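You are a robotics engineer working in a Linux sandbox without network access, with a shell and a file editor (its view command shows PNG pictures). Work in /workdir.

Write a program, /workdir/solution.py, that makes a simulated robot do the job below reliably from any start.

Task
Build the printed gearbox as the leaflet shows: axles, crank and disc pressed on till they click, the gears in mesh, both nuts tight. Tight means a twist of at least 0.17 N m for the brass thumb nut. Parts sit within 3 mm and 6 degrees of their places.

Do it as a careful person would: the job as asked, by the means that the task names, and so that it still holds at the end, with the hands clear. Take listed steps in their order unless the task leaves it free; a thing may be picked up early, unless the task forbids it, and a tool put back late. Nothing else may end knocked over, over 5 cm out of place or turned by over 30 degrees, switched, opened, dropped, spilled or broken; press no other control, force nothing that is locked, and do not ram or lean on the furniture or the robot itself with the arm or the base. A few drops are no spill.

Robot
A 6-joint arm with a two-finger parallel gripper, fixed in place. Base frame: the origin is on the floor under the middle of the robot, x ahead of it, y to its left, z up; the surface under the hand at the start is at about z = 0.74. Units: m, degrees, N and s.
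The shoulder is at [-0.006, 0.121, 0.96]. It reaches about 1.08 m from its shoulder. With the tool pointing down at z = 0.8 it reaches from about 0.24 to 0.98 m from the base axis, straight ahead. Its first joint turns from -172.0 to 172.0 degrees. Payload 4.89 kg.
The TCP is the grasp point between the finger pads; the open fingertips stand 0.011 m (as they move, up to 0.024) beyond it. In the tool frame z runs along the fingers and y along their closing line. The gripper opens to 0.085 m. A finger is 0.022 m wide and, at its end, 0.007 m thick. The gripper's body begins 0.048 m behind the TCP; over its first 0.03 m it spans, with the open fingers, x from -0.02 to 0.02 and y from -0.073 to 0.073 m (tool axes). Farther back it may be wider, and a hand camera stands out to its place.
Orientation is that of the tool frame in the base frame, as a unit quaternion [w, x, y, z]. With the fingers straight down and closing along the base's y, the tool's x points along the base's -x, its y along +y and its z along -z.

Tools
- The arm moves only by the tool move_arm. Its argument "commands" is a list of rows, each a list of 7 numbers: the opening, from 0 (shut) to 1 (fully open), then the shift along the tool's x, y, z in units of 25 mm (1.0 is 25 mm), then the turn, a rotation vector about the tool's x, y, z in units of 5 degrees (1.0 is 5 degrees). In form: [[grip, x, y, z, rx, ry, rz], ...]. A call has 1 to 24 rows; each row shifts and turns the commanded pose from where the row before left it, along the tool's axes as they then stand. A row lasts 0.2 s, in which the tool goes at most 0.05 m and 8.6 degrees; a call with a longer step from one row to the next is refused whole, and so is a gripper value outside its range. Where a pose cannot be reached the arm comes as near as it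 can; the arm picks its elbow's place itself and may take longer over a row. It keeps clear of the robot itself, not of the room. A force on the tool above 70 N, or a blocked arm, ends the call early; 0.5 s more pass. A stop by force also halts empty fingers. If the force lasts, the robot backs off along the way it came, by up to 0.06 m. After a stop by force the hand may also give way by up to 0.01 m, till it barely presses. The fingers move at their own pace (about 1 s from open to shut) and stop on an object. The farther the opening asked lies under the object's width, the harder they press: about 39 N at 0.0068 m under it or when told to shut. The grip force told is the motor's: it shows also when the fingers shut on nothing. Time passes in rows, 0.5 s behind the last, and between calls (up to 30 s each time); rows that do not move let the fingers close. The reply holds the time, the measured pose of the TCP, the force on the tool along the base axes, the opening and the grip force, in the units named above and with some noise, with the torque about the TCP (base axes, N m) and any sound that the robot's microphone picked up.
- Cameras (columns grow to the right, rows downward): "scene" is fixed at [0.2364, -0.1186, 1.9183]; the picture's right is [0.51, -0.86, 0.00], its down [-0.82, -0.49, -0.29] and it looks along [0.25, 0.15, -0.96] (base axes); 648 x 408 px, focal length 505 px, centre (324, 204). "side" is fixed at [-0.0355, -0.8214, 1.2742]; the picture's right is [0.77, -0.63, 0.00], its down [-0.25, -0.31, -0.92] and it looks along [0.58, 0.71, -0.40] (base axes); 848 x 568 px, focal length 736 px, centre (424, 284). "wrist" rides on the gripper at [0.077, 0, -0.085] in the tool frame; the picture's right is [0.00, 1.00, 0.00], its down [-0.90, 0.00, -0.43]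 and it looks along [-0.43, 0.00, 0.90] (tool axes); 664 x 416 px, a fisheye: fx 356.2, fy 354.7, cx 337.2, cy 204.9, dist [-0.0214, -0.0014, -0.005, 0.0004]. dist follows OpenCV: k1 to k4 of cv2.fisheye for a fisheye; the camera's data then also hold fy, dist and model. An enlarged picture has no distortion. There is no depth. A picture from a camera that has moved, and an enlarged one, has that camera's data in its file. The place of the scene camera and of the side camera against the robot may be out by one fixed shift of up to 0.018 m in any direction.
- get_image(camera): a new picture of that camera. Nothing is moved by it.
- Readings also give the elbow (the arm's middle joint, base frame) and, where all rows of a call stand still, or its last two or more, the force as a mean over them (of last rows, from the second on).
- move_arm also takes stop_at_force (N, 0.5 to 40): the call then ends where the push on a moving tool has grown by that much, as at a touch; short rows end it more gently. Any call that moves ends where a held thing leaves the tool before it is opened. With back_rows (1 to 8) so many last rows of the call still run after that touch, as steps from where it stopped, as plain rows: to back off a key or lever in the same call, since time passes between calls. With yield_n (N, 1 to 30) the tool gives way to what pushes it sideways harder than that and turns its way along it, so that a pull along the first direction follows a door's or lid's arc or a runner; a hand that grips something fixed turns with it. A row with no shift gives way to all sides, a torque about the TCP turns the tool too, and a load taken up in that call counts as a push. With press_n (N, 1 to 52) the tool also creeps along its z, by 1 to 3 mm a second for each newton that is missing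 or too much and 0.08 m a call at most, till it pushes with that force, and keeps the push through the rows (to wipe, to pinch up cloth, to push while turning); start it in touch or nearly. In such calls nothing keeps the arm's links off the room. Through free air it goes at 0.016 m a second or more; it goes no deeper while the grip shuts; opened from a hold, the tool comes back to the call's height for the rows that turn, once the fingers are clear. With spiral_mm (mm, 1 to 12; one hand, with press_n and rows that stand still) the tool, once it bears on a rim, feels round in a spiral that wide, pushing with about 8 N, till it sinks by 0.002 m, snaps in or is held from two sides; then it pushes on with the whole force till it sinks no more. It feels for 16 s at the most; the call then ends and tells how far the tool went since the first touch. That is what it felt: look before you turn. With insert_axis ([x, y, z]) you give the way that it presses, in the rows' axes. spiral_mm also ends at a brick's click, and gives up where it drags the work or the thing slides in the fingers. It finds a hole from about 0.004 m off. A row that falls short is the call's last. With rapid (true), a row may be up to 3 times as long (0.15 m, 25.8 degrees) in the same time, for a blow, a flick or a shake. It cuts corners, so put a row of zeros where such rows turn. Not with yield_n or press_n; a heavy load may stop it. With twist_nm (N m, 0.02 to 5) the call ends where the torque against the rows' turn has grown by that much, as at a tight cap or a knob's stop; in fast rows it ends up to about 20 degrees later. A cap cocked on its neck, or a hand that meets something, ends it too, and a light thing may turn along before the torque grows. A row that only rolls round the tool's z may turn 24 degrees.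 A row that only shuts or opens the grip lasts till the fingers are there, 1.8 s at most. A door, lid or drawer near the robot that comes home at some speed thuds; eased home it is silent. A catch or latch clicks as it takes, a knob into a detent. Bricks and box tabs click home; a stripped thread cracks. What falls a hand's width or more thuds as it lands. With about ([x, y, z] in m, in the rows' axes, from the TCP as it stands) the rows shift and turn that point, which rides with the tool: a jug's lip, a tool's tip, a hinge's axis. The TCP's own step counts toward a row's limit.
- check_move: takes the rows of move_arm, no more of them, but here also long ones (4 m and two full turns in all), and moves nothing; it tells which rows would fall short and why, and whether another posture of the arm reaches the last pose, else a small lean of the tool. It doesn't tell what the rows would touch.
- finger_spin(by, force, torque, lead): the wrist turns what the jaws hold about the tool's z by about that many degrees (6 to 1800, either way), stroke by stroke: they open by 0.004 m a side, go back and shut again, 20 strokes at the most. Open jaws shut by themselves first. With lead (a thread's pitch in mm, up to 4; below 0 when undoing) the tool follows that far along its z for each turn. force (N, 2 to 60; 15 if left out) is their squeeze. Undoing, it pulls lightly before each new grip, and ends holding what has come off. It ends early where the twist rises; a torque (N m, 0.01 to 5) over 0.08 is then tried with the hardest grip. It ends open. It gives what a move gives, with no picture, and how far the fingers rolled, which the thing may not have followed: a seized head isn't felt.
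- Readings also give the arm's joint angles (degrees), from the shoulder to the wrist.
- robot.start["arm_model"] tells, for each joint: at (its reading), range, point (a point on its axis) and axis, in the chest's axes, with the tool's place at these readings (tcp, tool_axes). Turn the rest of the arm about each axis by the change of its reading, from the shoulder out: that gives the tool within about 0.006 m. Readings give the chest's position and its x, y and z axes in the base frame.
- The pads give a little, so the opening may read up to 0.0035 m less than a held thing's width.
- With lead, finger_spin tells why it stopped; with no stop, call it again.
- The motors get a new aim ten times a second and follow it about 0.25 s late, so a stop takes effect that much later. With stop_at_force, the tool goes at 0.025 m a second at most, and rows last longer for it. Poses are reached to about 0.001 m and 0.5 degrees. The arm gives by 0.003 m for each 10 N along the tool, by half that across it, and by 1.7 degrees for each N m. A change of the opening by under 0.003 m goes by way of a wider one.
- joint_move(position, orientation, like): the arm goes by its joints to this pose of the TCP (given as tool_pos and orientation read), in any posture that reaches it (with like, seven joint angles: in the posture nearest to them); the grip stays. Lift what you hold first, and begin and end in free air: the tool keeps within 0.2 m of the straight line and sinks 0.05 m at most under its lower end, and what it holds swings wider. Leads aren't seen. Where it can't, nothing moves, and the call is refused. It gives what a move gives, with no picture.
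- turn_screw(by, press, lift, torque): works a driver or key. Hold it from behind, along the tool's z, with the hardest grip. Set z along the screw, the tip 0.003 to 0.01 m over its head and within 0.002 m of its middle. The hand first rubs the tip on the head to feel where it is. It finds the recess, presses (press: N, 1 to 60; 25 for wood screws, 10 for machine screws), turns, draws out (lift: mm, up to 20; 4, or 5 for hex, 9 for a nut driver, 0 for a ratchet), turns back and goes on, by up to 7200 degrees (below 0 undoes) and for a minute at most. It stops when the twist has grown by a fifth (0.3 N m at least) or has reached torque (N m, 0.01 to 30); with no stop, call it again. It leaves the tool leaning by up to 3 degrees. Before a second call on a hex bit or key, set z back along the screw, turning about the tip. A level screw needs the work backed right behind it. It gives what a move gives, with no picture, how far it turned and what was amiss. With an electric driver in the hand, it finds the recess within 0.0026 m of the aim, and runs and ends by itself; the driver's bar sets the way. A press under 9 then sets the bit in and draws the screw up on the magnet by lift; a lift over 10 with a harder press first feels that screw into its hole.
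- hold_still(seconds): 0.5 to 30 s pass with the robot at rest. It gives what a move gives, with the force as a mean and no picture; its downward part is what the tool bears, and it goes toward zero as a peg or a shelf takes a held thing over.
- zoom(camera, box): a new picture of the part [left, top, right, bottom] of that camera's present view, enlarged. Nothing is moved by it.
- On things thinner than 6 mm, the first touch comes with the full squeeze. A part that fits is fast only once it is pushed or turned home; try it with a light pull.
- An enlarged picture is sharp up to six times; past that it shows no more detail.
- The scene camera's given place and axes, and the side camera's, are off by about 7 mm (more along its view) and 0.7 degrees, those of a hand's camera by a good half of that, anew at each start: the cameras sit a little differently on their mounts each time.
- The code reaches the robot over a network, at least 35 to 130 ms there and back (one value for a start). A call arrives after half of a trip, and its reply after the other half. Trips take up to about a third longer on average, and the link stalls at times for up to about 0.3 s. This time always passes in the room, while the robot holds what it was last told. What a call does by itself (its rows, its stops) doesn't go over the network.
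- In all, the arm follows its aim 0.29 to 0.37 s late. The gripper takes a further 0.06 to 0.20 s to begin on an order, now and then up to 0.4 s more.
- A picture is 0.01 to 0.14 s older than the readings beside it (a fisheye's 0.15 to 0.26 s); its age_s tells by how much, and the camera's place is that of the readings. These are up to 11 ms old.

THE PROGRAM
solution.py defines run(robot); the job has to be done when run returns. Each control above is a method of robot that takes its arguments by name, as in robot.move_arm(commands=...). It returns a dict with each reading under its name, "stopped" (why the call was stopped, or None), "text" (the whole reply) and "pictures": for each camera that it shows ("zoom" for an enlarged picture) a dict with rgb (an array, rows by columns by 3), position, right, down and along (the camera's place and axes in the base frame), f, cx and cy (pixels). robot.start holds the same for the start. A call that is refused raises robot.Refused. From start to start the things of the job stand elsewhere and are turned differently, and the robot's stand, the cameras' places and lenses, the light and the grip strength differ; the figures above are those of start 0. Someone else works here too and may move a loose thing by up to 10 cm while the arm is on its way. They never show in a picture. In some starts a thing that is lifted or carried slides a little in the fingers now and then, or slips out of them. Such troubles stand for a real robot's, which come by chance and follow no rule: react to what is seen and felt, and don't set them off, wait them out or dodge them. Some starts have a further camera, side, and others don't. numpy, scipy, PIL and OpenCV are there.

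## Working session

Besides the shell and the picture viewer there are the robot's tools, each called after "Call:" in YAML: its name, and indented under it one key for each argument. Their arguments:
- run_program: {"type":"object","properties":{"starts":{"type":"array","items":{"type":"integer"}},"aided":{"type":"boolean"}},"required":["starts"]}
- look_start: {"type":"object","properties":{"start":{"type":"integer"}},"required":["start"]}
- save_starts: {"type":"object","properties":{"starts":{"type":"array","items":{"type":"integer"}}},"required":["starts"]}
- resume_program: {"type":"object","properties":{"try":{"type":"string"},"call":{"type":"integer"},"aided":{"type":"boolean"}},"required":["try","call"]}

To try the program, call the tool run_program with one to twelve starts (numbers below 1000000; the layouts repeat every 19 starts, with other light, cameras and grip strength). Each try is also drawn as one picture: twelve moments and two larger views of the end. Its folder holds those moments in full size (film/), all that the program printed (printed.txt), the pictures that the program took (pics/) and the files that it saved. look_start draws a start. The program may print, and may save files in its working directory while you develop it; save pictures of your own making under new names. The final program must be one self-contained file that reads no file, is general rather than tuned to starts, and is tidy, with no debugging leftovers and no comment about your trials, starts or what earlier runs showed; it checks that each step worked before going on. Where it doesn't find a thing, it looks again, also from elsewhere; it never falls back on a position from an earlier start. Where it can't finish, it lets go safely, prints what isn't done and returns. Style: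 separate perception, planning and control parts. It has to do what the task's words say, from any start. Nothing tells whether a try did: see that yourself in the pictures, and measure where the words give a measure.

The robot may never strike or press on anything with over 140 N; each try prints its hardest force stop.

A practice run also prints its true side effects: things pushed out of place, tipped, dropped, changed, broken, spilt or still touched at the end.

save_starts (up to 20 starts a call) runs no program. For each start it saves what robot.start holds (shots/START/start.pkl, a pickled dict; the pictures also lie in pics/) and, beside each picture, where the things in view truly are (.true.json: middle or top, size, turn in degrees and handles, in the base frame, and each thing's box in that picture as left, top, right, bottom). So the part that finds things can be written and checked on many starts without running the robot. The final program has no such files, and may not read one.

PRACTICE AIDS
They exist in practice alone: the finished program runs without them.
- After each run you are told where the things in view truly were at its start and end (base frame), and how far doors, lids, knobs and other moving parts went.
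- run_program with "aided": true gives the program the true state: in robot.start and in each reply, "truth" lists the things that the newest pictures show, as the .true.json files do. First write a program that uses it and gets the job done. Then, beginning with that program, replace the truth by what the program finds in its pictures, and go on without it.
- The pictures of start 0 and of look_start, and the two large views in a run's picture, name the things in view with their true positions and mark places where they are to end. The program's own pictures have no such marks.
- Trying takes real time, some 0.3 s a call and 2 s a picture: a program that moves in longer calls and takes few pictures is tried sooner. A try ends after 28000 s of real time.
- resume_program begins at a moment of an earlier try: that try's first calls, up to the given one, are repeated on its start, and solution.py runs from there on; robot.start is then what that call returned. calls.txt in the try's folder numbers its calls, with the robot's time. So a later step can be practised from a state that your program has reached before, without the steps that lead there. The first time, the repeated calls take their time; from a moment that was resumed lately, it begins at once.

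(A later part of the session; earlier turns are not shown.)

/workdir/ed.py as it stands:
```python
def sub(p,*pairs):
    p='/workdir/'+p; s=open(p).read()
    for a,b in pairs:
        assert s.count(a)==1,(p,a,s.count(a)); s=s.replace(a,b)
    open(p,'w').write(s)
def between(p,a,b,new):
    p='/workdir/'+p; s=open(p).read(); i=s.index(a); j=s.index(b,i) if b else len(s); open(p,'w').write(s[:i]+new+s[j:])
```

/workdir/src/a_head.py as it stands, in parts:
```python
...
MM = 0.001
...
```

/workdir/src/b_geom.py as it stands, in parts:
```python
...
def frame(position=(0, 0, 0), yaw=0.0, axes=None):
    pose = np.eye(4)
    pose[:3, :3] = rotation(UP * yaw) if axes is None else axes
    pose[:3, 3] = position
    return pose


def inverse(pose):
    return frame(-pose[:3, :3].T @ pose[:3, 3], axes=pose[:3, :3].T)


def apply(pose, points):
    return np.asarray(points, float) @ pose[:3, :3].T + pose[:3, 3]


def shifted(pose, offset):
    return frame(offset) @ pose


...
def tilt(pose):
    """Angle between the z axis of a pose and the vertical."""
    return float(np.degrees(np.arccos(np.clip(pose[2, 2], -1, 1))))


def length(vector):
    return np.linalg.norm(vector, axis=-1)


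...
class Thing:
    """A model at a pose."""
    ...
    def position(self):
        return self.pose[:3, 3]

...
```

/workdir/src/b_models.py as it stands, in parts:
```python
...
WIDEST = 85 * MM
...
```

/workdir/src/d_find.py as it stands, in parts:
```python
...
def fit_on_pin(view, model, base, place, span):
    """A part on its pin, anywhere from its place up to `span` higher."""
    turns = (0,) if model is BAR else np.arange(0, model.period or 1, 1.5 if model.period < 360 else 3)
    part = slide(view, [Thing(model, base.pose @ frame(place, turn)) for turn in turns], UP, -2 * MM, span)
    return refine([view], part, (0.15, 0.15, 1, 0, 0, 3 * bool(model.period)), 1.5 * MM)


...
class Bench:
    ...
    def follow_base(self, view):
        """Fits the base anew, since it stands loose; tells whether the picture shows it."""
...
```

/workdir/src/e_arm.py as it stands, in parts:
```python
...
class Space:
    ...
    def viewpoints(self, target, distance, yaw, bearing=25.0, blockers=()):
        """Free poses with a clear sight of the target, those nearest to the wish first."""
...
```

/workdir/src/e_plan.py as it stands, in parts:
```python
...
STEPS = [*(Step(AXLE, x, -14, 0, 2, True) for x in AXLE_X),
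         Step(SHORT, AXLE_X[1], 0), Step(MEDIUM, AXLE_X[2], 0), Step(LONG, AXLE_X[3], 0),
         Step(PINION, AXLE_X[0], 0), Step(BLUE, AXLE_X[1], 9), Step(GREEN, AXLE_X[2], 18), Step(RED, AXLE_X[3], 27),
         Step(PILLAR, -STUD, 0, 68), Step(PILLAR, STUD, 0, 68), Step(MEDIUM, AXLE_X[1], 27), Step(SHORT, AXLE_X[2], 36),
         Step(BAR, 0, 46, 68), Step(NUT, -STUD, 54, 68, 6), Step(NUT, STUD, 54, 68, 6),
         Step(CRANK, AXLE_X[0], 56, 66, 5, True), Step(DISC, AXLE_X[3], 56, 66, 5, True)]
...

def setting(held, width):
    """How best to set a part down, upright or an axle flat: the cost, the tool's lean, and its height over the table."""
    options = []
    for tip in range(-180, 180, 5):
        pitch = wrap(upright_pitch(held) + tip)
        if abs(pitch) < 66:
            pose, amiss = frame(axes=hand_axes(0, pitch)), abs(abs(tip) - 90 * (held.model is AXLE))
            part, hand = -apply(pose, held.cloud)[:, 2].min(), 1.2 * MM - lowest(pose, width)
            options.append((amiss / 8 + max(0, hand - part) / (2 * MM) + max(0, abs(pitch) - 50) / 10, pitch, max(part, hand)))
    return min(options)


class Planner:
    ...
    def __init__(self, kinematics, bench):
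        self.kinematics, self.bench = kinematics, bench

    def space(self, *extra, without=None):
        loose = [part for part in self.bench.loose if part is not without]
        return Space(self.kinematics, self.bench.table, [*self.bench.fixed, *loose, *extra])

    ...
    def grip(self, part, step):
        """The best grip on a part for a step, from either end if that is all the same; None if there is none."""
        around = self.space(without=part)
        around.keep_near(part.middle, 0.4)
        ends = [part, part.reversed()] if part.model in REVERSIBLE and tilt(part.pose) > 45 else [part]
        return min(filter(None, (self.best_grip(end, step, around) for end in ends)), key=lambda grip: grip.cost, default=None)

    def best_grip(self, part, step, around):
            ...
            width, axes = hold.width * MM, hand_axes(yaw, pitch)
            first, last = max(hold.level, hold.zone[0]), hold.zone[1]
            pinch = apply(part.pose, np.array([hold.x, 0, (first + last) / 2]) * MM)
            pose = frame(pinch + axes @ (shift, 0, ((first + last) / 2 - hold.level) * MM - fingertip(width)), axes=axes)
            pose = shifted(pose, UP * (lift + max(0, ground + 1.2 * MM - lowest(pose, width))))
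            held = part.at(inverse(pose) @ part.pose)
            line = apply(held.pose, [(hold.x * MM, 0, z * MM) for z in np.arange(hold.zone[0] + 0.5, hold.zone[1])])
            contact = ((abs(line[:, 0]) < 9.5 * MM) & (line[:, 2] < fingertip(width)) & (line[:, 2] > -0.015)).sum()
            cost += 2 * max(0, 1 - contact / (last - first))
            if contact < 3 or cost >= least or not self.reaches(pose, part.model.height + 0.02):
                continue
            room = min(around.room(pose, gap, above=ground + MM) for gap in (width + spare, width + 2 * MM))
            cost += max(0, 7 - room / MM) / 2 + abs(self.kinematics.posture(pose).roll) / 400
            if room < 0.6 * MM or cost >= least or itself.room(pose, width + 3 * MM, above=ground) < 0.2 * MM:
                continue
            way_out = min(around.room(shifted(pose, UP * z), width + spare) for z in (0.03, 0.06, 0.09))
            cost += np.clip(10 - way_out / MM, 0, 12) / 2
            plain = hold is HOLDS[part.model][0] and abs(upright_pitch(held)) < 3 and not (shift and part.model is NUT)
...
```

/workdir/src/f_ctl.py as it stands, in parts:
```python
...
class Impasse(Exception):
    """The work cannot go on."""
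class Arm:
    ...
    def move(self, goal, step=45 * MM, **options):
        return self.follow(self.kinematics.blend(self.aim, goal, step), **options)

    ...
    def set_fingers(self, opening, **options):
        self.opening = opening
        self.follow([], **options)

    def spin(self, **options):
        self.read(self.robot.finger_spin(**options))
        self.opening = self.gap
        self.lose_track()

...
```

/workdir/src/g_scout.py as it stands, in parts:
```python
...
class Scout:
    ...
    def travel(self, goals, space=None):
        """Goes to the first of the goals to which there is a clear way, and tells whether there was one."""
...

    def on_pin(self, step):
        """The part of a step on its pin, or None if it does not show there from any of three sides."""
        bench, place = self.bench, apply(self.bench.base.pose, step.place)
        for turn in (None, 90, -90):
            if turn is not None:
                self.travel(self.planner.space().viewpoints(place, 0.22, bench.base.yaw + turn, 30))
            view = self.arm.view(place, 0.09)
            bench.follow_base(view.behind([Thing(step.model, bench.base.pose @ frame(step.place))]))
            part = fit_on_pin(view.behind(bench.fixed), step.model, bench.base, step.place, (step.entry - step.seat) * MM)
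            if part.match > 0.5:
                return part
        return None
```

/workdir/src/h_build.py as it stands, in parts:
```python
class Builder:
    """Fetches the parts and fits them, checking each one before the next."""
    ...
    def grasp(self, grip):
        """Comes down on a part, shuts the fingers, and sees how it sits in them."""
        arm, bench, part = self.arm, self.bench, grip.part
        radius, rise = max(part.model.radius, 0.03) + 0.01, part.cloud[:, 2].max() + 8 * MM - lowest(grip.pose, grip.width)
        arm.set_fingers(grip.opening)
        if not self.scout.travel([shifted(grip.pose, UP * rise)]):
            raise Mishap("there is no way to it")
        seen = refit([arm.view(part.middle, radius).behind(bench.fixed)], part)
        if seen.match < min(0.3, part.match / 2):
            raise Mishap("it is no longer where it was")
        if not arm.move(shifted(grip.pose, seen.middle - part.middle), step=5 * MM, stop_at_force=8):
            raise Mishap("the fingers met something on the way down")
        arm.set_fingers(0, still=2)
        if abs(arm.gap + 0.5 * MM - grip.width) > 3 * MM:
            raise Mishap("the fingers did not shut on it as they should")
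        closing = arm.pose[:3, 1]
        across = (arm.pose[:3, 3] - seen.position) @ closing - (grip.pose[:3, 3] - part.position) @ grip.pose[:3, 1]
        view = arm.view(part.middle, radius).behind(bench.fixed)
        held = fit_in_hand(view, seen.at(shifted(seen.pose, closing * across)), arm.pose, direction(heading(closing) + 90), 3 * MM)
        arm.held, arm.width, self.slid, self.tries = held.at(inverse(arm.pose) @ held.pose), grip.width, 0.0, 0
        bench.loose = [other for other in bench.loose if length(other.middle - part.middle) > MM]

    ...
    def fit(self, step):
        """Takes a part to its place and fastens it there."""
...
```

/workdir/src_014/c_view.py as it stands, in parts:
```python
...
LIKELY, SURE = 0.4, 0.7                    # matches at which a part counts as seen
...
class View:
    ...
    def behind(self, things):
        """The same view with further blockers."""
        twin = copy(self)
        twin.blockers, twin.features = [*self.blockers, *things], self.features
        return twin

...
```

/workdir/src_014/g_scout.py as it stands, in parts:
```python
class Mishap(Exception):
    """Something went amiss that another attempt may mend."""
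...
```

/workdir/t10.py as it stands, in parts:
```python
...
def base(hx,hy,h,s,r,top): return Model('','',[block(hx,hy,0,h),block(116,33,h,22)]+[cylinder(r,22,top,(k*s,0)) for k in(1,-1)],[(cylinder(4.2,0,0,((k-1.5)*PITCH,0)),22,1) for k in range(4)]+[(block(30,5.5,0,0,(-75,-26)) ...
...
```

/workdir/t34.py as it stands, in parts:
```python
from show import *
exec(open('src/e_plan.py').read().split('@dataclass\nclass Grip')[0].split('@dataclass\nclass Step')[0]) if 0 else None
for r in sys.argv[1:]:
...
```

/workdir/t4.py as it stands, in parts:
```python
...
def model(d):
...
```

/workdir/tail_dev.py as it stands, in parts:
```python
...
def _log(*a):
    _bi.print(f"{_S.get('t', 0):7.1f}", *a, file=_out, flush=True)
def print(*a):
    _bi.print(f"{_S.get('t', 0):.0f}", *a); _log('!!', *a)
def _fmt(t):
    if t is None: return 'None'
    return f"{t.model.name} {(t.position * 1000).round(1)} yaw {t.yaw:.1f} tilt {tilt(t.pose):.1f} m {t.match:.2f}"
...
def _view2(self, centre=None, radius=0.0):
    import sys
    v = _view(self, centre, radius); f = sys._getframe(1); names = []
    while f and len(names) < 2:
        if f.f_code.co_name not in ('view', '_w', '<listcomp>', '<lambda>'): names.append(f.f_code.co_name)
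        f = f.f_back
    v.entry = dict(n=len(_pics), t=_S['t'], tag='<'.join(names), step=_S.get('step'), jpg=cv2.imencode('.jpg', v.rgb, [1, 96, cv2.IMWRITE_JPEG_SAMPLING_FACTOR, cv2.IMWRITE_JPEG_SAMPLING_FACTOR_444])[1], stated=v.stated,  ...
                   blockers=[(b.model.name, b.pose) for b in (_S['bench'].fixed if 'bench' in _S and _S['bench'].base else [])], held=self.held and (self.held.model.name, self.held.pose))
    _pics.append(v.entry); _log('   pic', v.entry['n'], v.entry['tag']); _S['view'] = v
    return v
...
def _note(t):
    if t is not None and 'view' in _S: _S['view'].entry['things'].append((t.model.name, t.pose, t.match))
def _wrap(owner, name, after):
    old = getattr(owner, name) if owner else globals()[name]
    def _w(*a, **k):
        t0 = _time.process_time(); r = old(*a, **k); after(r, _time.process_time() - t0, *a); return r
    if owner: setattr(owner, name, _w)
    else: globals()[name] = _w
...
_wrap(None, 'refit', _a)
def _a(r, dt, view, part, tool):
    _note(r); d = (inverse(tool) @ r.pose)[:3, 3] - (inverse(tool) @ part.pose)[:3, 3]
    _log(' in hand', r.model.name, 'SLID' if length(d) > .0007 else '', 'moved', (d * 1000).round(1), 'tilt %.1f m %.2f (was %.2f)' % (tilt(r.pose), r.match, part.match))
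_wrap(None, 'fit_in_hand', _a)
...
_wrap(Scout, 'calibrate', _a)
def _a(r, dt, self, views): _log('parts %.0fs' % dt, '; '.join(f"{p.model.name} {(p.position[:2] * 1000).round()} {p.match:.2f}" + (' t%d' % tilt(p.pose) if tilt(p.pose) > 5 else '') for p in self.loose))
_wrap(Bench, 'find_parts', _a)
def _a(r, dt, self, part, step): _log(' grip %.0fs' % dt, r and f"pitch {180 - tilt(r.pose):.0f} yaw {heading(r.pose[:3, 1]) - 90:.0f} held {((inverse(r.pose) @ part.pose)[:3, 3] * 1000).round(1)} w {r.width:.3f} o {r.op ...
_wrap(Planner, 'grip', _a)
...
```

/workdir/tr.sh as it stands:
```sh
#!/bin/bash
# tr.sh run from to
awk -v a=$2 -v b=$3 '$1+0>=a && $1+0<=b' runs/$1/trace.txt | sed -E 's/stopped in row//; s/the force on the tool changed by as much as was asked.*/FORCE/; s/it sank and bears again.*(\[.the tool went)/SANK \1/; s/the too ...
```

```bash
cd /workdir && cat > /tmp/e2.py <<'EOF'
import sys; sys.path.insert(0,'/workdir')
from ed import *
sub('src/e_plan.py',
("        self.kinematics, self.bench = kinematics, bench\n","        self.kinematics, self.bench = kinematics, bench\n        self.failed = []    # poses of the tool at which a grip did not work\n"),
('''            cost += 2 * max(0, 1 - contact / (last - first))
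''','''            cost += 2 * max(0, 1 - contact / (last - first)) + 4 * sum(alike(pose, other) for other in self.failed)
'''),
('''def setting(held, width):''','''def alike(pose, other):
    """Whether the fingers stand about the same way in two poses."""
    local = inverse(pose) @ other
    return length(local[:3, 3]) < 12 * MM and abs(local[1, 1]) > 0.9 and local[2, 2] > 0.95


def setting(held, width):'''))
sub('src/h_build.py',
('''        if not arm.move(shifted(grip.pose, seen.middle - part.middle), step=5 * MM, stop_at_force=8):
            raise Mishap("the fingers met something on the way down")
        arm.set_fingers(0, still=2)
        if abs(arm.gap + 0.5 * MM - grip.width) > 3 * MM:
            raise Mishap("the fingers did not shut on it as they should")
''','''        down = arm.move(shifted(grip.pose, seen.middle - part.middle), step=5 * MM, stop_at_force=8)
        if down:
            arm.set_fingers(0, still=2)
        if not down or abs(arm.gap + 0.5 * MM - grip.width) > 3 * MM:
            self.planner.failed.append(grip.pose)
            raise Mishap("the fingers did not shut on it as they should" if down else "the fingers met something")
'''))
between('src/g_scout.py','    def on_pin(self, step):',None,'''    def on_pin(self, step):
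        """The part of a step on its pin, or None if it does not show there from any of three sides."""
        bench, place, fits = self.bench, apply(self.bench.base.pose, step.place), []
        for turn in (None, 90, -90):
            if turn is not None:
                self.travel(self.planner.space().viewpoints(place, 0.22, bench.base.yaw + turn, 30))
            view = self.arm.view(place, 0.09)
            bench.follow_base(view.behind([Thing(step.model, bench.base.pose @ frame(step.place))]))
            fits.append(fit_on_pin(view.behind(bench.fixed), step.model, bench.base, step.place, (step.entry - step.seat) * MM))
            if fits[-1].match > 0.55:
                break
        return max((fit for fit in fits if fit.match > LIKELY), key=lambda fit: fit.match, default=None)
''')
sub('tail_dev.py',
("def _a(r, dt, view, part, tool):","def _a(r, dt, view, part, tool, *more):"),
("_log(' in hand', r.model.name,","_log(' in hand', 'SWING' if len(more) > 2 else '', r.model.name,"),
('''def _a(r, dt, self, views): _log('parts %.0fs' % dt, '; '.join(f"{p.model.name} {(p.position[:2] * 1000).round()} {p.match:.2f}" + (' t%d' % tilt(p.pose) if tilt(p.pose) > 5 else '') for p in self.loose))
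_wrap(Bench, 'find_parts', _a)
''','''def _lst(r): return '; '.join(f"{p.model.name} {(p.middle * 1000).round()} {p.match:.2f}" + (' t%d' % tilt(p.pose) if tilt(p.pose) > 5 else '') for p in r)
def _a(r, dt, self, views): _log('resting %.0fs' % dt, _lst(r))
_wrap(Bench, 'resting_parts', _a)
def _a(r, dt, self, views): _log('stray %.0fs' % dt, _lst(r))
_wrap(Bench, 'stray_parts', _a)
def _a(r, dt, self, views):
    if r: _log('ABSENT', (np.array(r) * 1000).round().tolist(), [m.name for m in self.missing])
_wrap(Bench, 'drop_absent', _a)
def _a(r, dt, self, views, model, point):
    if views[-1].fisheye is None: _note(r); _log(' anyhow %.0fs' % dt, _fmt(r))
_wrap(Bench, 'fit_anyhow', _a)
def _a(r, dt, self, part): _log(' dragging %.0fs' % dt, r and (round(180 - tilt(r[0])), r[1]))
_wrap(Planner, 'dragging', _a)
'''),
("held {((inverse(r.pose) @ part.pose)[:3, 3] * 1000).round(1)} w {r.width:.3f} o {r.opening:.3f} direct {r.direct}","held {((inverse(r.pose) @ r.part.pose)[:3, 3] * 1000).round(1)} w {r.width:.3f} o {r.opening:.3f} direct {r.direct} cost {r.cost:.1f}"),
("blockers=[(b.model.name, b.pose) for b in (_S['bench'].fixed if 'bench' in _S and _S['bench'].base else [])],","blockers=[(b.model.name, b.pose) for b in (_S['bench'].fixed if 'bench' in _S and _S['bench'].base else [])], loose=[(b.model.name, b.pose, b.match) for b in (_S['bench'].loose if 'bench' in _S else [])],"))
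EOF
python /tmp/e2.py; cat > tail_drop.py <<'EOF'


# ---- induced drops (development only)
import sys as _sys, zlib as _z
class _Dropper:
    def __init__(self, robot):
        self._r = robot; self.rng = np.random.default_rng(_z.crc32(robot.start['pictures']['wrist']['rgb'].tobytes())); self.count = Counter()
    def __getattr__(self, n): return getattr(self._r, n)
    def move_arm(self, commands, **k):
        if _S.get('t', 0) > CAP and not _S.get('capped'): _S['capped'] = 1; raise Impasse('time cap')
        f = _sys._getframe(1); names = []
        while f: names.append(f.f_code.co_name); f = f.f_back
        arm, st = _S.get('arm'), _S.get('step')
        if arm and arm.held and 'travel' in names and 'line_up' in names and len(commands) > 8 and not self.count[st]:
            self.count[st] += 1
            if self.rng.random() < DROP(st):
                n = int(self.rng.integers(1, len(commands) - 1)); o = (arm.gap + 0.008) / WIDEST
                rows = commands[:n] + [[o, *r[1:]] for r in commands[n:n + 3]]
                self._r.move_arm(commands=rows)
                r = dict(self._r.move_arm(commands=[[0, 0, 0, 0, 0, 0, 0]] * 3)); r['stopped'] = 'stopped in row 1: the held thing left the tool'
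                print('INDUCED DROP', STEPS[st].model.name, f'row {n} of {len(commands)}'); return r
        return self._r.move_arm(commands=commands, **k)
def _tighten(self, step):
    self.arm.held = None; self.arm.spin(by=360, lead=1.0, torque=0.2); globals()['SEATED'] = 8 * MM
if SKIP_NUT: Builder.tighten = _tighten
_run0 = _run
def _run(robot): _run0(_Dropper(robot))
EOF
printf '\nCAP = 2200; SKIP_NUT = False\ndef DROP(step): return 0.0\n' > cfg.py; python mk.py tail_dev.py cfg.py tail_drop.py; sed -i 's/^def DROP.*/def DROP(step): return 0.0/' cfg.py; python -c "import solution"
```

```text
2151 lines
```

Call:
run_program:
  starts: [5,10,11,12,13,14,15,16]

```text
start 5: the program ran to its end; ended at 1302 s after 537 calls; force stops 0; side effects: none; picture: runs/015_start5/film.png
truly, at the start (base frame, m): gearbox base middle [0.539, -0.282, 0.785], turned -34.0 degrees; short spacer middle [0.823, -0.349, 0.75], turned -27.0 degrees; medium spacer middle [0.609, -0.103, 0.749], turned -92.0 degrees; long spacer middle [0.785, -0.4, 0.753], turned 6.0 degrees; medium spacer middle [0.773, 0.012, 0.749], turned -137.0 degrees; short spacer middle [0.967, -0.393, 0.744], turned -134.0 degrees; orange tall pinion middle [0.558, -0.713, 0.773], turned -55.0 degrees; blue double gear middle [0.216, -0.684, 0.749], turned 140.0 degrees; green double gear middle [0.669, -0.489, 0.749], turned 169.0 degrees; red output gear middle [0.301, -0.443, 0.759], turned 95.0 degrees; bridge bar middle [0.49, -0.681, 0.762], turned -135.0 degrees; bridge pillar middle [0.705, -0.08, 0.763], turned -38.0 degrees; bridge pillar middle [0.841, -0.094, 0.769], turned -62.0 degrees; steel axle middle [0.962, -0.192, 0.781], turned -135.0 degrees; steel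 axle middle [0.92, -0.234, 0.781], turned -135.0 degrees; steel axle middle [0.878, -0.276, 0.781], turned -135.0 degrees
truly, at the end (base frame, m): gearbox base middle [0.539, -0.281, 0.785], turned -34.0 degrees; short spacer middle [0.523, -0.27, 0.766], turned -105.0 degrees; medium spacer middle [0.555, -0.292, 0.771], turned -96.0 degrees; long spacer middle [0.587, -0.314, 0.775], turned 17.0 degrees; medium spacer middle [0.523, -0.271, 0.798], turned -156.0 degrees; short spacer middle [0.555, -0.292, 0.802], turned -76.0 degrees; orange tall pinion middle [0.491, -0.249, 0.795], turned -20.0 degrees; blue double gear middle [0.523, -0.27, 0.78], turned -177.0 degrees; green double gear middle [0.555, -0.292, 0.789], turned 168.0 degrees; red output gear middle [0.587, -0.313, 0.808], turned 137.0 degrees; bridge bar middle [0.539, -0.281, 0.812], turned -33.0 degrees; bridge pillar middle [0.453, -0.223, 0.785], turned -56.0 degrees; bridge pillar middle [0.625, -0.339, 0.785], turned -80.0 degrees; steel axle middle [0.588, -0.314, 0.783], turned -154.0 degrees; steel axle middle [0.555, -0.292, 0.783], turned -137.0 degrees; steel axle middle [0.523, -0.271, 0.783], turned -139.0 degrees
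1302 The gearbox is built.

start 10: the program ran to its end; ended at 1283 s after 527 calls; force stops 0; side effects: none; picture: runs/015_start10/film.png
truly, at the start (base frame, m): gearbox base middle [0.652, 0.046, 0.785], turned -90.0 degrees; short spacer middle [0.579, 0.453, 0.744], turned -172.0 degrees; medium spacer middle [0.772, 0.107, 0.749], turned 6.0 degrees; long spacer middle [0.786, 0.053, 0.753], turned 6.0 degrees; medium spacer middle [0.492, 0.54, 0.749], turned -119.0 degrees; short spacer middle [0.724, 0.175, 0.744], turned 81.0 degrees; orange tall pinion middle [0.539, 0.025, 0.773], turned -7.0 degrees; blue double gear middle [0.668, -0.183, 0.755], turned -88.0 degrees; green double gear middle [0.626, -0.309, 0.755], turned 97.0 degrees; red output gear middle [0.812, -0.028, 0.759], turned 157.0 degrees; bridge bar middle [0.778, -0.235, 0.762], turned -90.0 degrees; bridge pillar middle [0.502, 0.24, 0.763], turned -124.0 degrees; bridge pillar middle [0.789, 0.162, 0.763], turned -89.0 degrees; steel axle middle [0.766, 0.445, 0.781], turned -90.0 degrees; steel axle middle [0.766, 0.385, 0.781], turned -90.0 degrees; steel axle middle [0.766, 0.325, 0.781], turned -90.0 degrees
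truly, at the end (base frame, m): gearbox base middle [0.651, 0.047, 0.785], turned -90.0 degrees; short spacer middle [0.651, 0.027, 0.802], turned 97.0 degrees; medium spacer middle [0.651, 0.027, 0.771], turned -99.0 degrees; long spacer middle [0.651, -0.011, 0.775], turned -84.0 degrees; medium spacer middle [0.651, 0.066, 0.798], turned 82.0 degrees; short spacer middle [0.651, 0.066, 0.766], turned -10.0 degrees; orange tall pinion middle [0.652, 0.105, 0.795], turned -91.0 degrees; blue double gear middle [0.651, 0.066, 0.78], turned -131.0 degrees; green double gear middle [0.651, 0.027, 0.789], turned 39.0 degrees; red output gear middle [0.651, -0.011, 0.808], turned 86.0 degrees; bridge bar middle [0.652, 0.046, 0.812], turned -90.0 degrees; bridge pillar middle [0.651, -0.057, 0.785], turned 130.0 degrees; bridge pillar middle [0.652, 0.151, 0.785], turned 1.0 degrees; steel axle middle [0.651, -0.012, 0.783], turned 150.0 degrees; steel axle middle [0.651, 0.027, 0.783], turned 164.0 degrees; steel axle middle [0.651, 0.066, 0.783], turned 168.0 degrees
142 the axle at x = -58 mm: it sits 12 mm too high
1283 The gearbox is built.

start 11: the program ran to its end; ended at 1219 s after 506 calls; force stops 0; side effects: none; picture: runs/015_start11/film.png
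truly, at the start (base frame, m): gearbox base middle [0.479, -0.024, 0.785], turned -5.0 degrees; short spacer middle [0.454, 0.255, 0.744], turned 94.0 degrees; medium spacer middle [0.563, 0.405, 0.755], turned -74.0 degrees; long spacer middle [0.722, 0.099, 0.753], turned -4.0 degrees; medium spacer middle [0.751, 0.035, 0.749], turned 120.0 degrees; short spacer middle [0.739, 0.141, 0.744], turned 25.0 degrees; orange tall pinion middle [0.831, -0.279, 0.773], turned 71.0 degrees; blue double gear middle [0.57, -0.171, 0.755], turned -47.0 degrees; green double gear middle [0.578, -0.309, 0.755], turned -102.0 degrees; red output gear middle [0.903, -0.224, 0.759], turned -25.0 degrees; bridge bar middle [0.728, -0.235, 0.762], turned -90.0 degrees; bridge pillar middle [0.677, 0.251, 0.769], turned 31.0 degrees; bridge pillar middle [0.606, 0.487, 0.769], turned 111.0 degrees; steel axle middle [0.716, 0.445, 0.781], turned -90.0 degrees; steel axle middle [0.716, 0.385, 0.781], turned -90.0 degrees; steel axle middle [0.716, 0.325, 0.781], turned -90.0 degrees
truly, at the end (base frame, m): gearbox base middle [0.478, -0.023, 0.785], turned -5.0 degrees; short spacer middle [0.459, -0.021, 0.766], turned 73.0 degrees; medium spacer middle [0.458, -0.021, 0.798], turned -80.0 degrees; long spacer middle [0.536, -0.028, 0.775], turned -9.0 degrees; medium spacer middle [0.497, -0.024, 0.771], turned 131.0 degrees; short spacer middle [0.498, -0.024, 0.802], turned 19.0 degrees; orange tall pinion middle [0.42, -0.017, 0.795], turned 101.0 degrees; blue double gear middle [0.459, -0.021, 0.78], turned -25.0 degrees; green double gear middle [0.498, -0.024, 0.789], turned -53.0 degrees; red output gear middle [0.536, -0.028, 0.808], turned 15.0 degrees; bridge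 bar middle [0.479, -0.023, 0.812], turned -5.0 degrees; bridge pillar middle [0.374, -0.013, 0.785], turned 11.0 degrees; bridge pillar middle [0.582, -0.032, 0.785], turned 75.0 degrees; steel axle middle [0.536, -0.028, 0.783], turned -125.0 degrees; steel axle middle [0.497, -0.024, 0.784], turned -108.0 degrees; steel axle middle [0.459, -0.021, 0.783], turned -111.0 degrees
494 the output gear at x = 58 mm: the hand was stopped on its way
1219 The gearbox is built.

start 12: the program ran to its end; ended at 1281 s after 532 calls; force stops 0; side effects: none; picture: runs/015_start12/film.png
truly, at the start (base frame, m): gearbox base middle [0.712, 0.111, 0.785], turned -90.0 degrees; short spacer middle [0.66, 0.598, 0.744], turned 172.0 degrees; medium spacer middle [0.663, 0.413, 0.755], turned -15.0 degrees; long spacer middle [0.633, 0.226, 0.753], turned -111.0 degrees; medium spacer middle [0.579, 0.159, 0.749], turned -44.0 degrees; short spacer middle [0.74, 0.58, 0.744], turned 116.0 degrees; orange tall pinion middle [0.583, -0.008, 0.773], turned -164.0 degrees; blue double gear middle [0.584, -0.329, 0.749], turned 97.0 degrees; green double gear middle [0.847, 0.113, 0.749], turned 62.0 degrees; red output gear middle [0.867, 0.014, 0.759], turned 64.0 degrees; bridge bar middle [0.828, -0.185, 0.762], turned -90.0 degrees; bridge pillar middle [0.786, 0.276, 0.769], turned -56.0 degrees; bridge pillar middle [0.95, 0.394, 0.763], turned -48.0 degrees; steel axle middle [0.816, 0.495, 0.781], turned -90.0 degrees; steel axle middle [0.816, 0.435, 0.781], turned -90.0 degrees; steel axle middle [0.816, 0.375, 0.781], turned -90.0 degrees
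truly, at the end (base frame, m): gearbox base middle [0.711, 0.111, 0.785], turned -90.0 degrees; short spacer middle [0.711, 0.091, 0.802], turned 53.0 degrees; medium spacer middle [0.711, 0.13, 0.798], turned -104.0 degrees; long spacer middle [0.711, 0.053, 0.775], turned 126.0 degrees; medium spacer middle [0.711, 0.092, 0.771], turned -132.0 degrees; short spacer middle [0.711, 0.13, 0.766], turned -35.0 degrees; orange tall pinion middle [0.711, 0.169, 0.795], turned -57.0 degrees; blue double gear middle [0.711, 0.13, 0.78], turned 45.0 degrees; green double gear middle [0.712, 0.091, 0.789], turned -11.0 degrees; red output gear middle [0.711, 0.053, 0.808], turned -4.0 degrees; bridge bar middle [0.711, 0.111, 0.812], turned -90.0 degrees; bridge pillar middle [0.712, 0.214, 0.785], turned 18.0 degrees; bridge pillar middle [0.711, 0.006, 0.785], turned -142.0 degrees; steel axle middle [0.711, 0.053, 0.783], turned 150.0 degrees; steel axle middle [0.711, 0.091, 0.783], turned 165.0 degrees; steel axle middle [0.711, 0.13, 0.783], turned 165.0 degrees
1221 the disc at x = 58 mm: it is no longer where it was
1227 the disc at x = 58 mm: it is no longer where it was
1281 The gearbox is built.

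start 13: the program ran to its end; ended at 1202 s after 498 calls; force stops 0; side effects: none; picture: runs/015_start13/film.png
truly, at the start (base frame, m): gearbox base middle [0.624, 0.17, 0.785], turned -89.0 degrees; short spacer middle [0.596, 0.481, 0.75], turned 93.0 degrees; medium spacer middle [0.78, 0.28, 0.749], turned -148.0 degrees; long spacer middle [0.55, 0.435, 0.759], turned -139.0 degrees; medium spacer middle [0.787, 0.327, 0.749], turned 176.0 degrees; short spacer middle [0.725, 0.254, 0.744], turned -25.0 degrees; orange tall pinion middle [0.658, -0.153, 0.779], turned 115.0 degrees; blue double gear middle [0.833, -0.137, 0.749], turned 133.0 degrees; green double gear middle [0.392, -0.149, 0.749], turned -59.0 degrees; red output gear middle [0.667, -0.083, 0.765], turned -6.0 degrees; bridge bar middle [0.728, -0.135, 0.762], turned -90.0 degrees; bridge pillar middle [0.549, 0.207, 0.763], turned 21.0 degrees; bridge pillar middle [0.555, 0.396, 0.769], turned -121.0 degrees; steel axle middle [0.716, 0.545, 0.781], turned -90.0 degrees; steel axle middle [0.716, 0.485, 0.781], turned -90.0 degrees; steel axle middle [0.716, 0.425, 0.781], turned -90.0 degrees
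truly, at the end (base frame, m): gearbox base middle [0.624, 0.17, 0.785], turned -90.0 degrees; short spacer middle [0.624, 0.151, 0.802], turned 153.0 degrees; medium spacer middle [0.624, 0.151, 0.771], turned -73.0 degrees; long spacer middle [0.625, 0.112, 0.775], turned 56.0 degrees; medium spacer middle [0.624, 0.189, 0.798], turned -109.0 degrees; short spacer middle [0.624, 0.189, 0.766], turned 51.0 degrees; orange tall pinion middle [0.623, 0.228, 0.795], turned -120.0 degrees; blue double gear middle [0.624, 0.19, 0.78], turned -104.0 degrees; green double gear middle [0.624, 0.151, 0.789], turned 69.0 degrees; red output gear middle [0.625, 0.112, 0.808], turned -81.0 degrees; bridge bar middle [0.625, 0.17, 0.812], turned 90.0 degrees; bridge pillar middle [0.624, 0.274, 0.785], turned 95.0 degrees; bridge pillar middle [0.625, 0.067, 0.785], turned 121.0 degrees; steel axle middle [0.625, 0.112, 0.783], turned 150.0 degrees; steel axle middle [0.624, 0.151, 0.783], turned -30.0 degrees; steel axle middle [0.624, 0.189, 0.783], turned -29.0 degrees
1202 The gearbox is built.

start 14: the program ran to its end; ended at 1328 s after 569 calls; force stops 0; side effects: none; picture: runs/015_start14/film.png
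truly, at the start (base frame, m): gearbox base middle [0.686, 0.098, 0.785], turned -90.0 degrees; short spacer middle [0.585, 0.408, 0.75], turned -175.0 degrees; medium spacer middle [0.771, 0.546, 0.755], turned 126.0 degrees; long spacer middle [0.78, 0.595, 0.753], turned 32.0 degrees; medium spacer middle [0.981, 0.376, 0.749], turned -94.0 degrees; short spacer middle [0.721, 0.417, 0.75], turned -148.0 degrees; orange tall pinion middle [0.667, -0.065, 0.779], turned -52.0 degrees; blue double gear middle [0.703, -0.275, 0.755], turned -90.0 degrees; green double gear middle [0.52, -0.075, 0.749], turned -109.0 degrees; red output gear middle [0.522, -0.258, 0.759], turned 81.0 degrees; bridge bar middle [0.778, -0.185, 0.762], turned -90.0 degrees; bridge pillar middle [0.922, 0.371, 0.763], turned 100.0 degrees; bridge pillar middle [0.631, 0.283, 0.769], turned -70.0 degrees; steel axle middle [0.748, 0.507, 0.781], turned -89.0 degrees; steel axle middle [0.75, 0.447, 0.781], turned -89.0 degrees; steel axle middle [0.751, 0.387, 0.781], turned -89.0 degrees
truly, at the end (base frame, m): gearbox base middle [0.684, 0.097, 0.785], turned -90.0 degrees; short spacer middle [0.684, 0.078, 0.802], turned 93.0 degrees; medium spacer middle [0.684, 0.117, 0.798], turned 7.0 degrees; long spacer middle [0.684, 0.039, 0.775], turned -79.0 degrees; medium spacer middle [0.684, 0.078, 0.771], turned 177.0 degrees; short spacer middle [0.684, 0.117, 0.766], turned 123.0 degrees; orange tall pinion middle [0.684, 0.156, 0.795], turned 56.0 degrees; blue double gear middle [0.684, 0.117, 0.78], turned -127.0 degrees; green double gear middle [0.683, 0.078, 0.789], turned -159.0 degrees; red output gear middle [0.684, 0.039, 0.808], turned 27.0 degrees; bridge bar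 middle [0.683, 0.098, 0.812], turned -90.0 degrees; bridge pillar middle [0.684, -0.007, 0.785], turned 11.0 degrees; bridge pillar middle [0.684, 0.201, 0.785], turned 5.0 degrees; steel axle middle [0.684, 0.039, 0.783], turned 151.0 degrees; steel axle middle [0.684, 0.078, 0.783], turned 151.0 degrees; steel axle middle [0.684, 0.117, 0.783], turned 166.0 degrees
1328 The gearbox is built.

start 15: the program ran to its end; ended at 1239 s after 517 calls; force stops 0; side effects: none; picture: runs/015_start15/film.png
truly, at the start (base frame, m): gearbox base middle [0.668, 0.06, 0.785], turned -90.0 degrees; short spacer middle [0.573, 0.214, 0.744], turned -12.0 degrees; medium spacer middle [0.578, 0.099, 0.749], turned 126.0 degrees; long spacer middle [0.476, 0.397, 0.753], turned -127.0 degrees; medium spacer middle [0.807, 0.525, 0.749], turned -46.0 degrees; short spacer middle [0.94, 0.398, 0.744], turned 178.0 degrees; orange tall pinion middle [0.828, 0.024, 0.773], turned 61.0 degrees; blue double gear middle [0.922, -0.184, 0.749], turned 161.0 degrees; green double gear middle [0.492, -0.169, 0.749], turned -147.0 degrees; red output gear middle [0.669, -0.277, 0.765], turned -80.0 degrees; bridge bar middle [0.778, -0.235, 0.762], turned -90.0 degrees; bridge pillar middle [0.838, 0.231, 0.763], turned 176.0 degrees; bridge pillar middle [0.544, 0.491, 0.763], turned 80.0 degrees; steel axle middle [0.766, 0.445, 0.781], turned -90.0 degrees; steel axle middle [0.766, 0.385, 0.781], turned -90.0 degrees; steel axle middle [0.766, 0.325, 0.781], turned -90.0 degrees
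truly, at the end (base frame, m): gearbox base middle [0.667, 0.061, 0.785], turned -90.0 degrees; short spacer middle [0.668, 0.08, 0.766], turned -117.0 degrees; medium spacer middle [0.668, 0.041, 0.771], turned 36.0 degrees; long spacer middle [0.668, 0.003, 0.775], turned 113.0 degrees; medium spacer middle [0.667, 0.08, 0.798], turned 149.0 degrees; short spacer middle [0.668, 0.041, 0.802], turned 87.0 degrees; orange tall pinion middle [0.667, 0.119, 0.795], turned -16.0 degrees; blue double gear middle [0.668, 0.08, 0.78], turned 138.0 degrees; green double gear middle [0.668, 0.041, 0.789], turned 165.0 degrees; red output gear middle [0.668, 0.002, 0.808], turned -138.0 degrees; bridge bar middle [0.667, 0.061, 0.812], turned -89.0 degrees; bridge pillar middle [0.667, 0.164, 0.785], turned -93.0 degrees; bridge pillar middle [0.668, -0.044, 0.785], turned -40.0 degrees; steel axle middle [0.668, 0.002, 0.783], turned 151.0 degrees; steel axle middle [0.667, 0.041, 0.783], turned 165.0 degrees; steel axle middle [0.667, 0.08, 0.783], turned 165.0 degrees
1239 The gearbox is built.

start 16: the program ran to its end; ended at 999 s after 350 calls; force stops 0; side effects: none; picture: runs/015_start16/film.png
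truly, at the start (base frame, m): gearbox base middle [0.47, 0.0, 0.785], turned -41.0 degrees; short spacer middle [0.365, 0.332, 0.744], turned 169.0 degrees; medium spacer middle [0.739, 0.082, 0.749], turned -163.0 degrees; long spacer middle [0.701, 0.175, 0.759], turned -74.0 degrees; medium spacer middle [0.592, 0.432, 0.755], turned 64.0 degrees; short spacer middle [0.877, 0.309, 0.744], turned -178.0 degrees; orange tall pinion middle [0.694, -0.08, 0.773], turned -105.0 degrees; blue double gear middle [0.419, -0.294, 0.749], turned -83.0 degrees; green double gear middle [0.588, -0.381, 0.755], turned -123.0 degrees; red output gear middle [0.825, -0.268, 0.759], turned -46.0 degrees; bridge bar middle [0.678, -0.285, 0.762], turned -90.0 degrees; bridge pillar middle [0.54, 0.181, 0.769], turned -72.0 degrees; bridge pillar middle [0.643, 0.368, 0.769], turned -116.0 degrees; steel axle middle [0.674, 0.397, 0.781], turned -89.0 degrees; steel axle middle [0.675, 0.337, 0.781], turned -89.0 degrees; steel axle middle [0.676, 0.277, 0.781], turned -89.0 degrees
truly, at the end (base frame, m): gearbox base middle [0.469, 0.001, 0.785], turned -41.0 degrees; short spacer middle [0.365, 0.332, 0.744], turned 169.0 degrees; medium spacer middle [0.739, 0.082, 0.749], turned -163.0 degrees; long spacer middle [0.701, 0.175, 0.759], turned -74.0 degrees; medium spacer middle [0.592, 0.432, 0.755], turned 64.0 degrees; short spacer middle [0.877, 0.309, 0.744], turned -178.0 degrees; orange tall pinion middle [0.694, -0.08, 0.773], turned -105.0 degrees; blue double gear middle [0.419, -0.294, 0.749], turned -83.0 degrees; green double gear middle [0.588, -0.381, 0.755], turned -123.0 degrees; red output gear middle [0.825, -0.268, 0.759], turned -46.0 degrees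; bridge bar middle [0.678, -0.285, 0.762], turned -90.0 degrees; bridge pillar middle [0.54, 0.181, 0.769], turned -72.0 degrees; bridge pillar middle [0.643, 0.368, 0.769], turned -116.0 degrees; steel axle middle [0.513, -0.037, 0.783], turned -144.0 degrees; steel axle middle [0.483, -0.012, 0.783], turned -145.0 degrees; steel axle middle [0.454, 0.013, 0.783], turned -144.0 degrees
264 the short spacer at x = -19 mm: it is no longer where it was
386 the short spacer at x = -19 mm: it is no longer where it was
440 the short spacer at x = -19 mm: it is no longer where it was
484 the short spacer at x = -19 mm: it is no longer where it was
540 the short spacer at x = -19 mm: it is no longer where it was
613 the short spacer at x = -19 mm: it is no longer where it was
667 the short spacer at x = -19 mm: it is no longer where it was
729 the short spacer at x = -19 mm: it is no longer where it was
815 the short spacer at x = -19 mm: it is no longer where it was
873 the short spacer at x = -19 mm: it is no longer where it was
937 the short spacer at x = -19 mm: it is no longer where it was
984 the short spacer at x = -19 mm: it is no longer where it was
999 Stopped: the short spacer at x = -19 mm could not be fitted
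999 Not done: the short spacer at x = -19 mm, the medium spacer at x = 19 mm, the long spacer at x = 58 mm, the pinion at x = -58 mm, the blue gear at x = -19 mm, the green gear at x = 19 mm, the output gear at x = 58 mm, the pillar at x = -104 mm, the pillar at x = 104 mm, the medium spacer at x = -19 mm, the short spacer at x = 19 mm, the bridge bar at x = 0 mm, the thumb nut at x = -104 mm, the thumb nut at x = 104 mm, the crank at x = -58 mm, the disc at x = 58 mm
```

```bash
cd /workdir && grep -m1 resting runs/015_start16/trace.txt | cut -c1-1200; ./tr.sh 015_start16 245 445 260 | grep -v "travel<scan\|pic.*scan<"
```

```text
   70.9 resting 44s bridge bar [ 679. -285.  761.] 0.97; medium spacer [593. 431. 754.] 0.93; medium spacer [740.  81. 748.] 0.92; pillar [644. 367. 768.] 0.92; pillar [541. 181. 768.] 0.90; long spacer [703. 174. 758.] 0.89; thumb nut [370. 206. 744.] 0.88; disc [ 422. -209.  751.] 0.87; axle [678. 216. 780.] 0.87; short spacer [367. 333. 743.] 0.85; thumb nut [654. -14. 744.] 0.85; axle [677. 277. 780.] 0.83; crank [ 534. -189.  765.] 0.80; axle [675. 396. 780.] 0.77; axle [676. 337. 780.] 0.74; pinion [695. -81. 772.] 0.67; output gear [ 826. -268.  758.] 0.62; blue gear [ 420. -294.  748.] 0.60; short spacer [ 489. -175.  754.] 0.59 t90; green gear [ 589. -381.  754.] 0.56; short spacer [804. 224. 743.] 0.48; short spacer [455. -33. 748.] 0.48 t90; short spacer [575. -51. 743.] 0.43
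 245.3 fasten<fit [514.5 -38.8 815.6] held@[ 59.1 -0.1 -15. ] F [-0.6, 1.1, 3.6] Mz -0.03 gap 0.0075 31.5 
 246.6 set_fingers<let_go [514.3 -38.9 814.4] F [0.7, 0.1, -0.5] Mz -0.01 gap 0.0178 0.1 
 248.5 rise<let_go [514.8 -39. 876.9] F [-0.7, -0.8, 0.0] Mz -0.02 gap 0.0178 0.1 
 250.6 set_fingers<rise [514.8 -39. 876.8] F [0.1, 0.0, 0.4] Mz 0.02 gap 0.085 0.1 
 250.6 pic 45 on_pin<inspect
 250.6 base True base [469.9 0.1 738.7] yaw -40.9 tilt 0.0 m 0.88
 250.6 on pin axle [ 0. -0. -0.5] yaw 0.0 m 0.86
 250.6 ===== 4 the short spacer at x = -19 mm
 253.6 travel<close_up [ 497.4 -180. 855.1] F [0.7, -0.5, 0.9] Mz 0.01 gap 0.085 0.1 
 253.6 pic 46 close_up<examine
 257.8 travel<close_up [ 495.2 -170. 856.4] F [0.3, -0.3, 0.1] Mz -0.04 gap 0.085 0.1 
 257.8 pic 47 close_up<examine
 263.6 travel<close_up [ 488.2 -183.5 857.4] F [0.7, 0.0, -1.0] Mz -0.03 gap 0.085 0.0 
 264.5 travel<close_up [ 488.6 -184.9 857.2] F [-0.1, 0.0, -0.1] Mz -0.02 gap 0.085 0.1 
 264.5 pic 48 close_up<examine
 264.5 fit short spacer [ 482. -189.9 753.7] yaw -7.9 tilt 90.0 m 0.03
 264.5 anyhow 5s short spacer [ 493.5 -182.9 745.1] yaw -140.8 tilt 72.7 m 0.17
 264.5 !! the short spacer at x = -19 mm: it is no longer where it was
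 270.4 rise<withdraw [ 488.6 -184.9 857.3] F [-0.1, -0.4, 0.1] Mz -0.01 gap 0.085 0.0 
 271.6 set_fingers<rise [ 488.6 -184.9 857.3] F [0.0, 0.8, 0.4] Mz 0.01 gap 0.085 0.1 
 283.6 resting 3s short spacer [562. -62. 743.] 0.73
 283.6 stray 24s 
 331.6 resting 16s short spacer [575. -51. 748.] 0.64 t90; short spacer [528. -97. 748.] 0.58 t90; short spacer [554. -76. 748.] 0.46 t90; short spacer [450. -29. 748.] 0.42 t90; short spacer [414. 17. 765.] 0.42
 360.9 travel<close_up [535.9 -92.7 851.2] F [0.6, -0.7, 0.9] Mz -0.02 gap 0.085 0.0 
 360.9 pic 56 close_up<examine
 360.9 fit short spacer [532.2 -95.7 747.7] yaw -142.5 tilt 90.0 m 0.47
 364.3 travel<close_up [532.2 -89.4 851.7] F [0.6, 0.0, -0.1] Mz 0.01 gap 0.085 0.1 
 364.3 pic 57 close_up<examine
 364.3 fit short spacer [537.3 -97. 747.7] yaw -47.1 tilt 90.0 m 0.14
 376.4 travel<close_up [457.2 -28.7 851.7] F [0.2, 0.7, 0.9] Mz -0.01 gap 0.085 0.0 
 376.4 pic 58 close_up<examine
 376.4 fit short spacer [458.5 -36.3 747.7] yaw 47.2 tilt 90.0 m 0.29
 380.7 travel<close_up [453.8 -21.8 851.2] F [0.1, 0.2, -0.3] Mz 0.02 gap 0.085 0.0 
 380.7 pic 59 close_up<examine
 380.7 fit short spacer [441.8 -20.6 747.7] yaw 46.7 tilt 90.0 m 0.31
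 386.5 travel<close_up [454.4 -35.5 851.3] F [-0.6, 0.0, 0.2] Mz -0.03 gap 0.085 0.1 
 386.5 pic 60 close_up<examine
 386.5 fit short spacer [441.7 -20.5 747.7] yaw 49.4 tilt 90.0 m 0.37
 386.5 fit short spacer [429.4 -9.7 747.7] yaw 48.5 tilt 90.0 m 0.54
 386.5 anyhow 5s short spacer [426. -14.7 741.3] yaw 10.0 tilt 71.5 m 0.61
 386.5 !! the short spacer at x = -19 mm: it is no longer where it was
 398.8 rise<withdraw [454.4 -35.5 851.3] F [0.6, 1.0, 0.4] Mz 0.03 gap 0.085 0.0 
 399.9 set_fingers<rise [454.4 -35.5 851.3] F [-0.9, -0.2, 0.1] Mz -0.02 gap 0.085 0.0 
 411.6 resting 11s short spacer [510. 4. 748.] 0.66 t90; short spacer [379. 43. 765.] 0.45; short spacer [412. 12. 770.] 0.45 t90; short spacer [514. -91. 770.] 0.42 t90; short spacer [ 441. -222. 743.] 0.40
 430.6 travel<close_up [388.1 45.4 869. ] F [0.1, 0.1, 0.9] Mz -0.01 gap 0.085 0.1 
 430.6 pic 64 close_up<examine
 430.6 fit short spacer [373.2 45.5 760.7] yaw 0.0 tilt 0.0 m 0.21
 434.0 travel<close_up [380.2 52. 868.9] F [-0.2, 0.0, -0.4] Mz -0.02 gap 0.085 0.0 
 434.0 pic 65 close_up<examine
 434.0 fit short spacer [377.7 43.7 760.7] yaw 0.0 tilt 0.0 m 0.17
 439.5 travel<close_up [383.4 36. 869.1] F [0.2, -0.8, 0.4] Mz 0.03 gap 0.085 0.0 
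 439.5 pic 66 close_up<examine
 439.5 fit short spacer [377.8 43.7 760.7] yaw 0.0 tilt 0.0 m 0.20
 439.5 fit short spacer [375.4 37.3 769.7] yaw 48.8 tilt 90.0 m 0.28
 439.5 anyhow 5s short spacer [377.4 40.8 758.8] yaw -263.9 tilt 83.0 m 0.46
 439.5 !! the short spacer at x = -19 mm: it is no longer where it was
```

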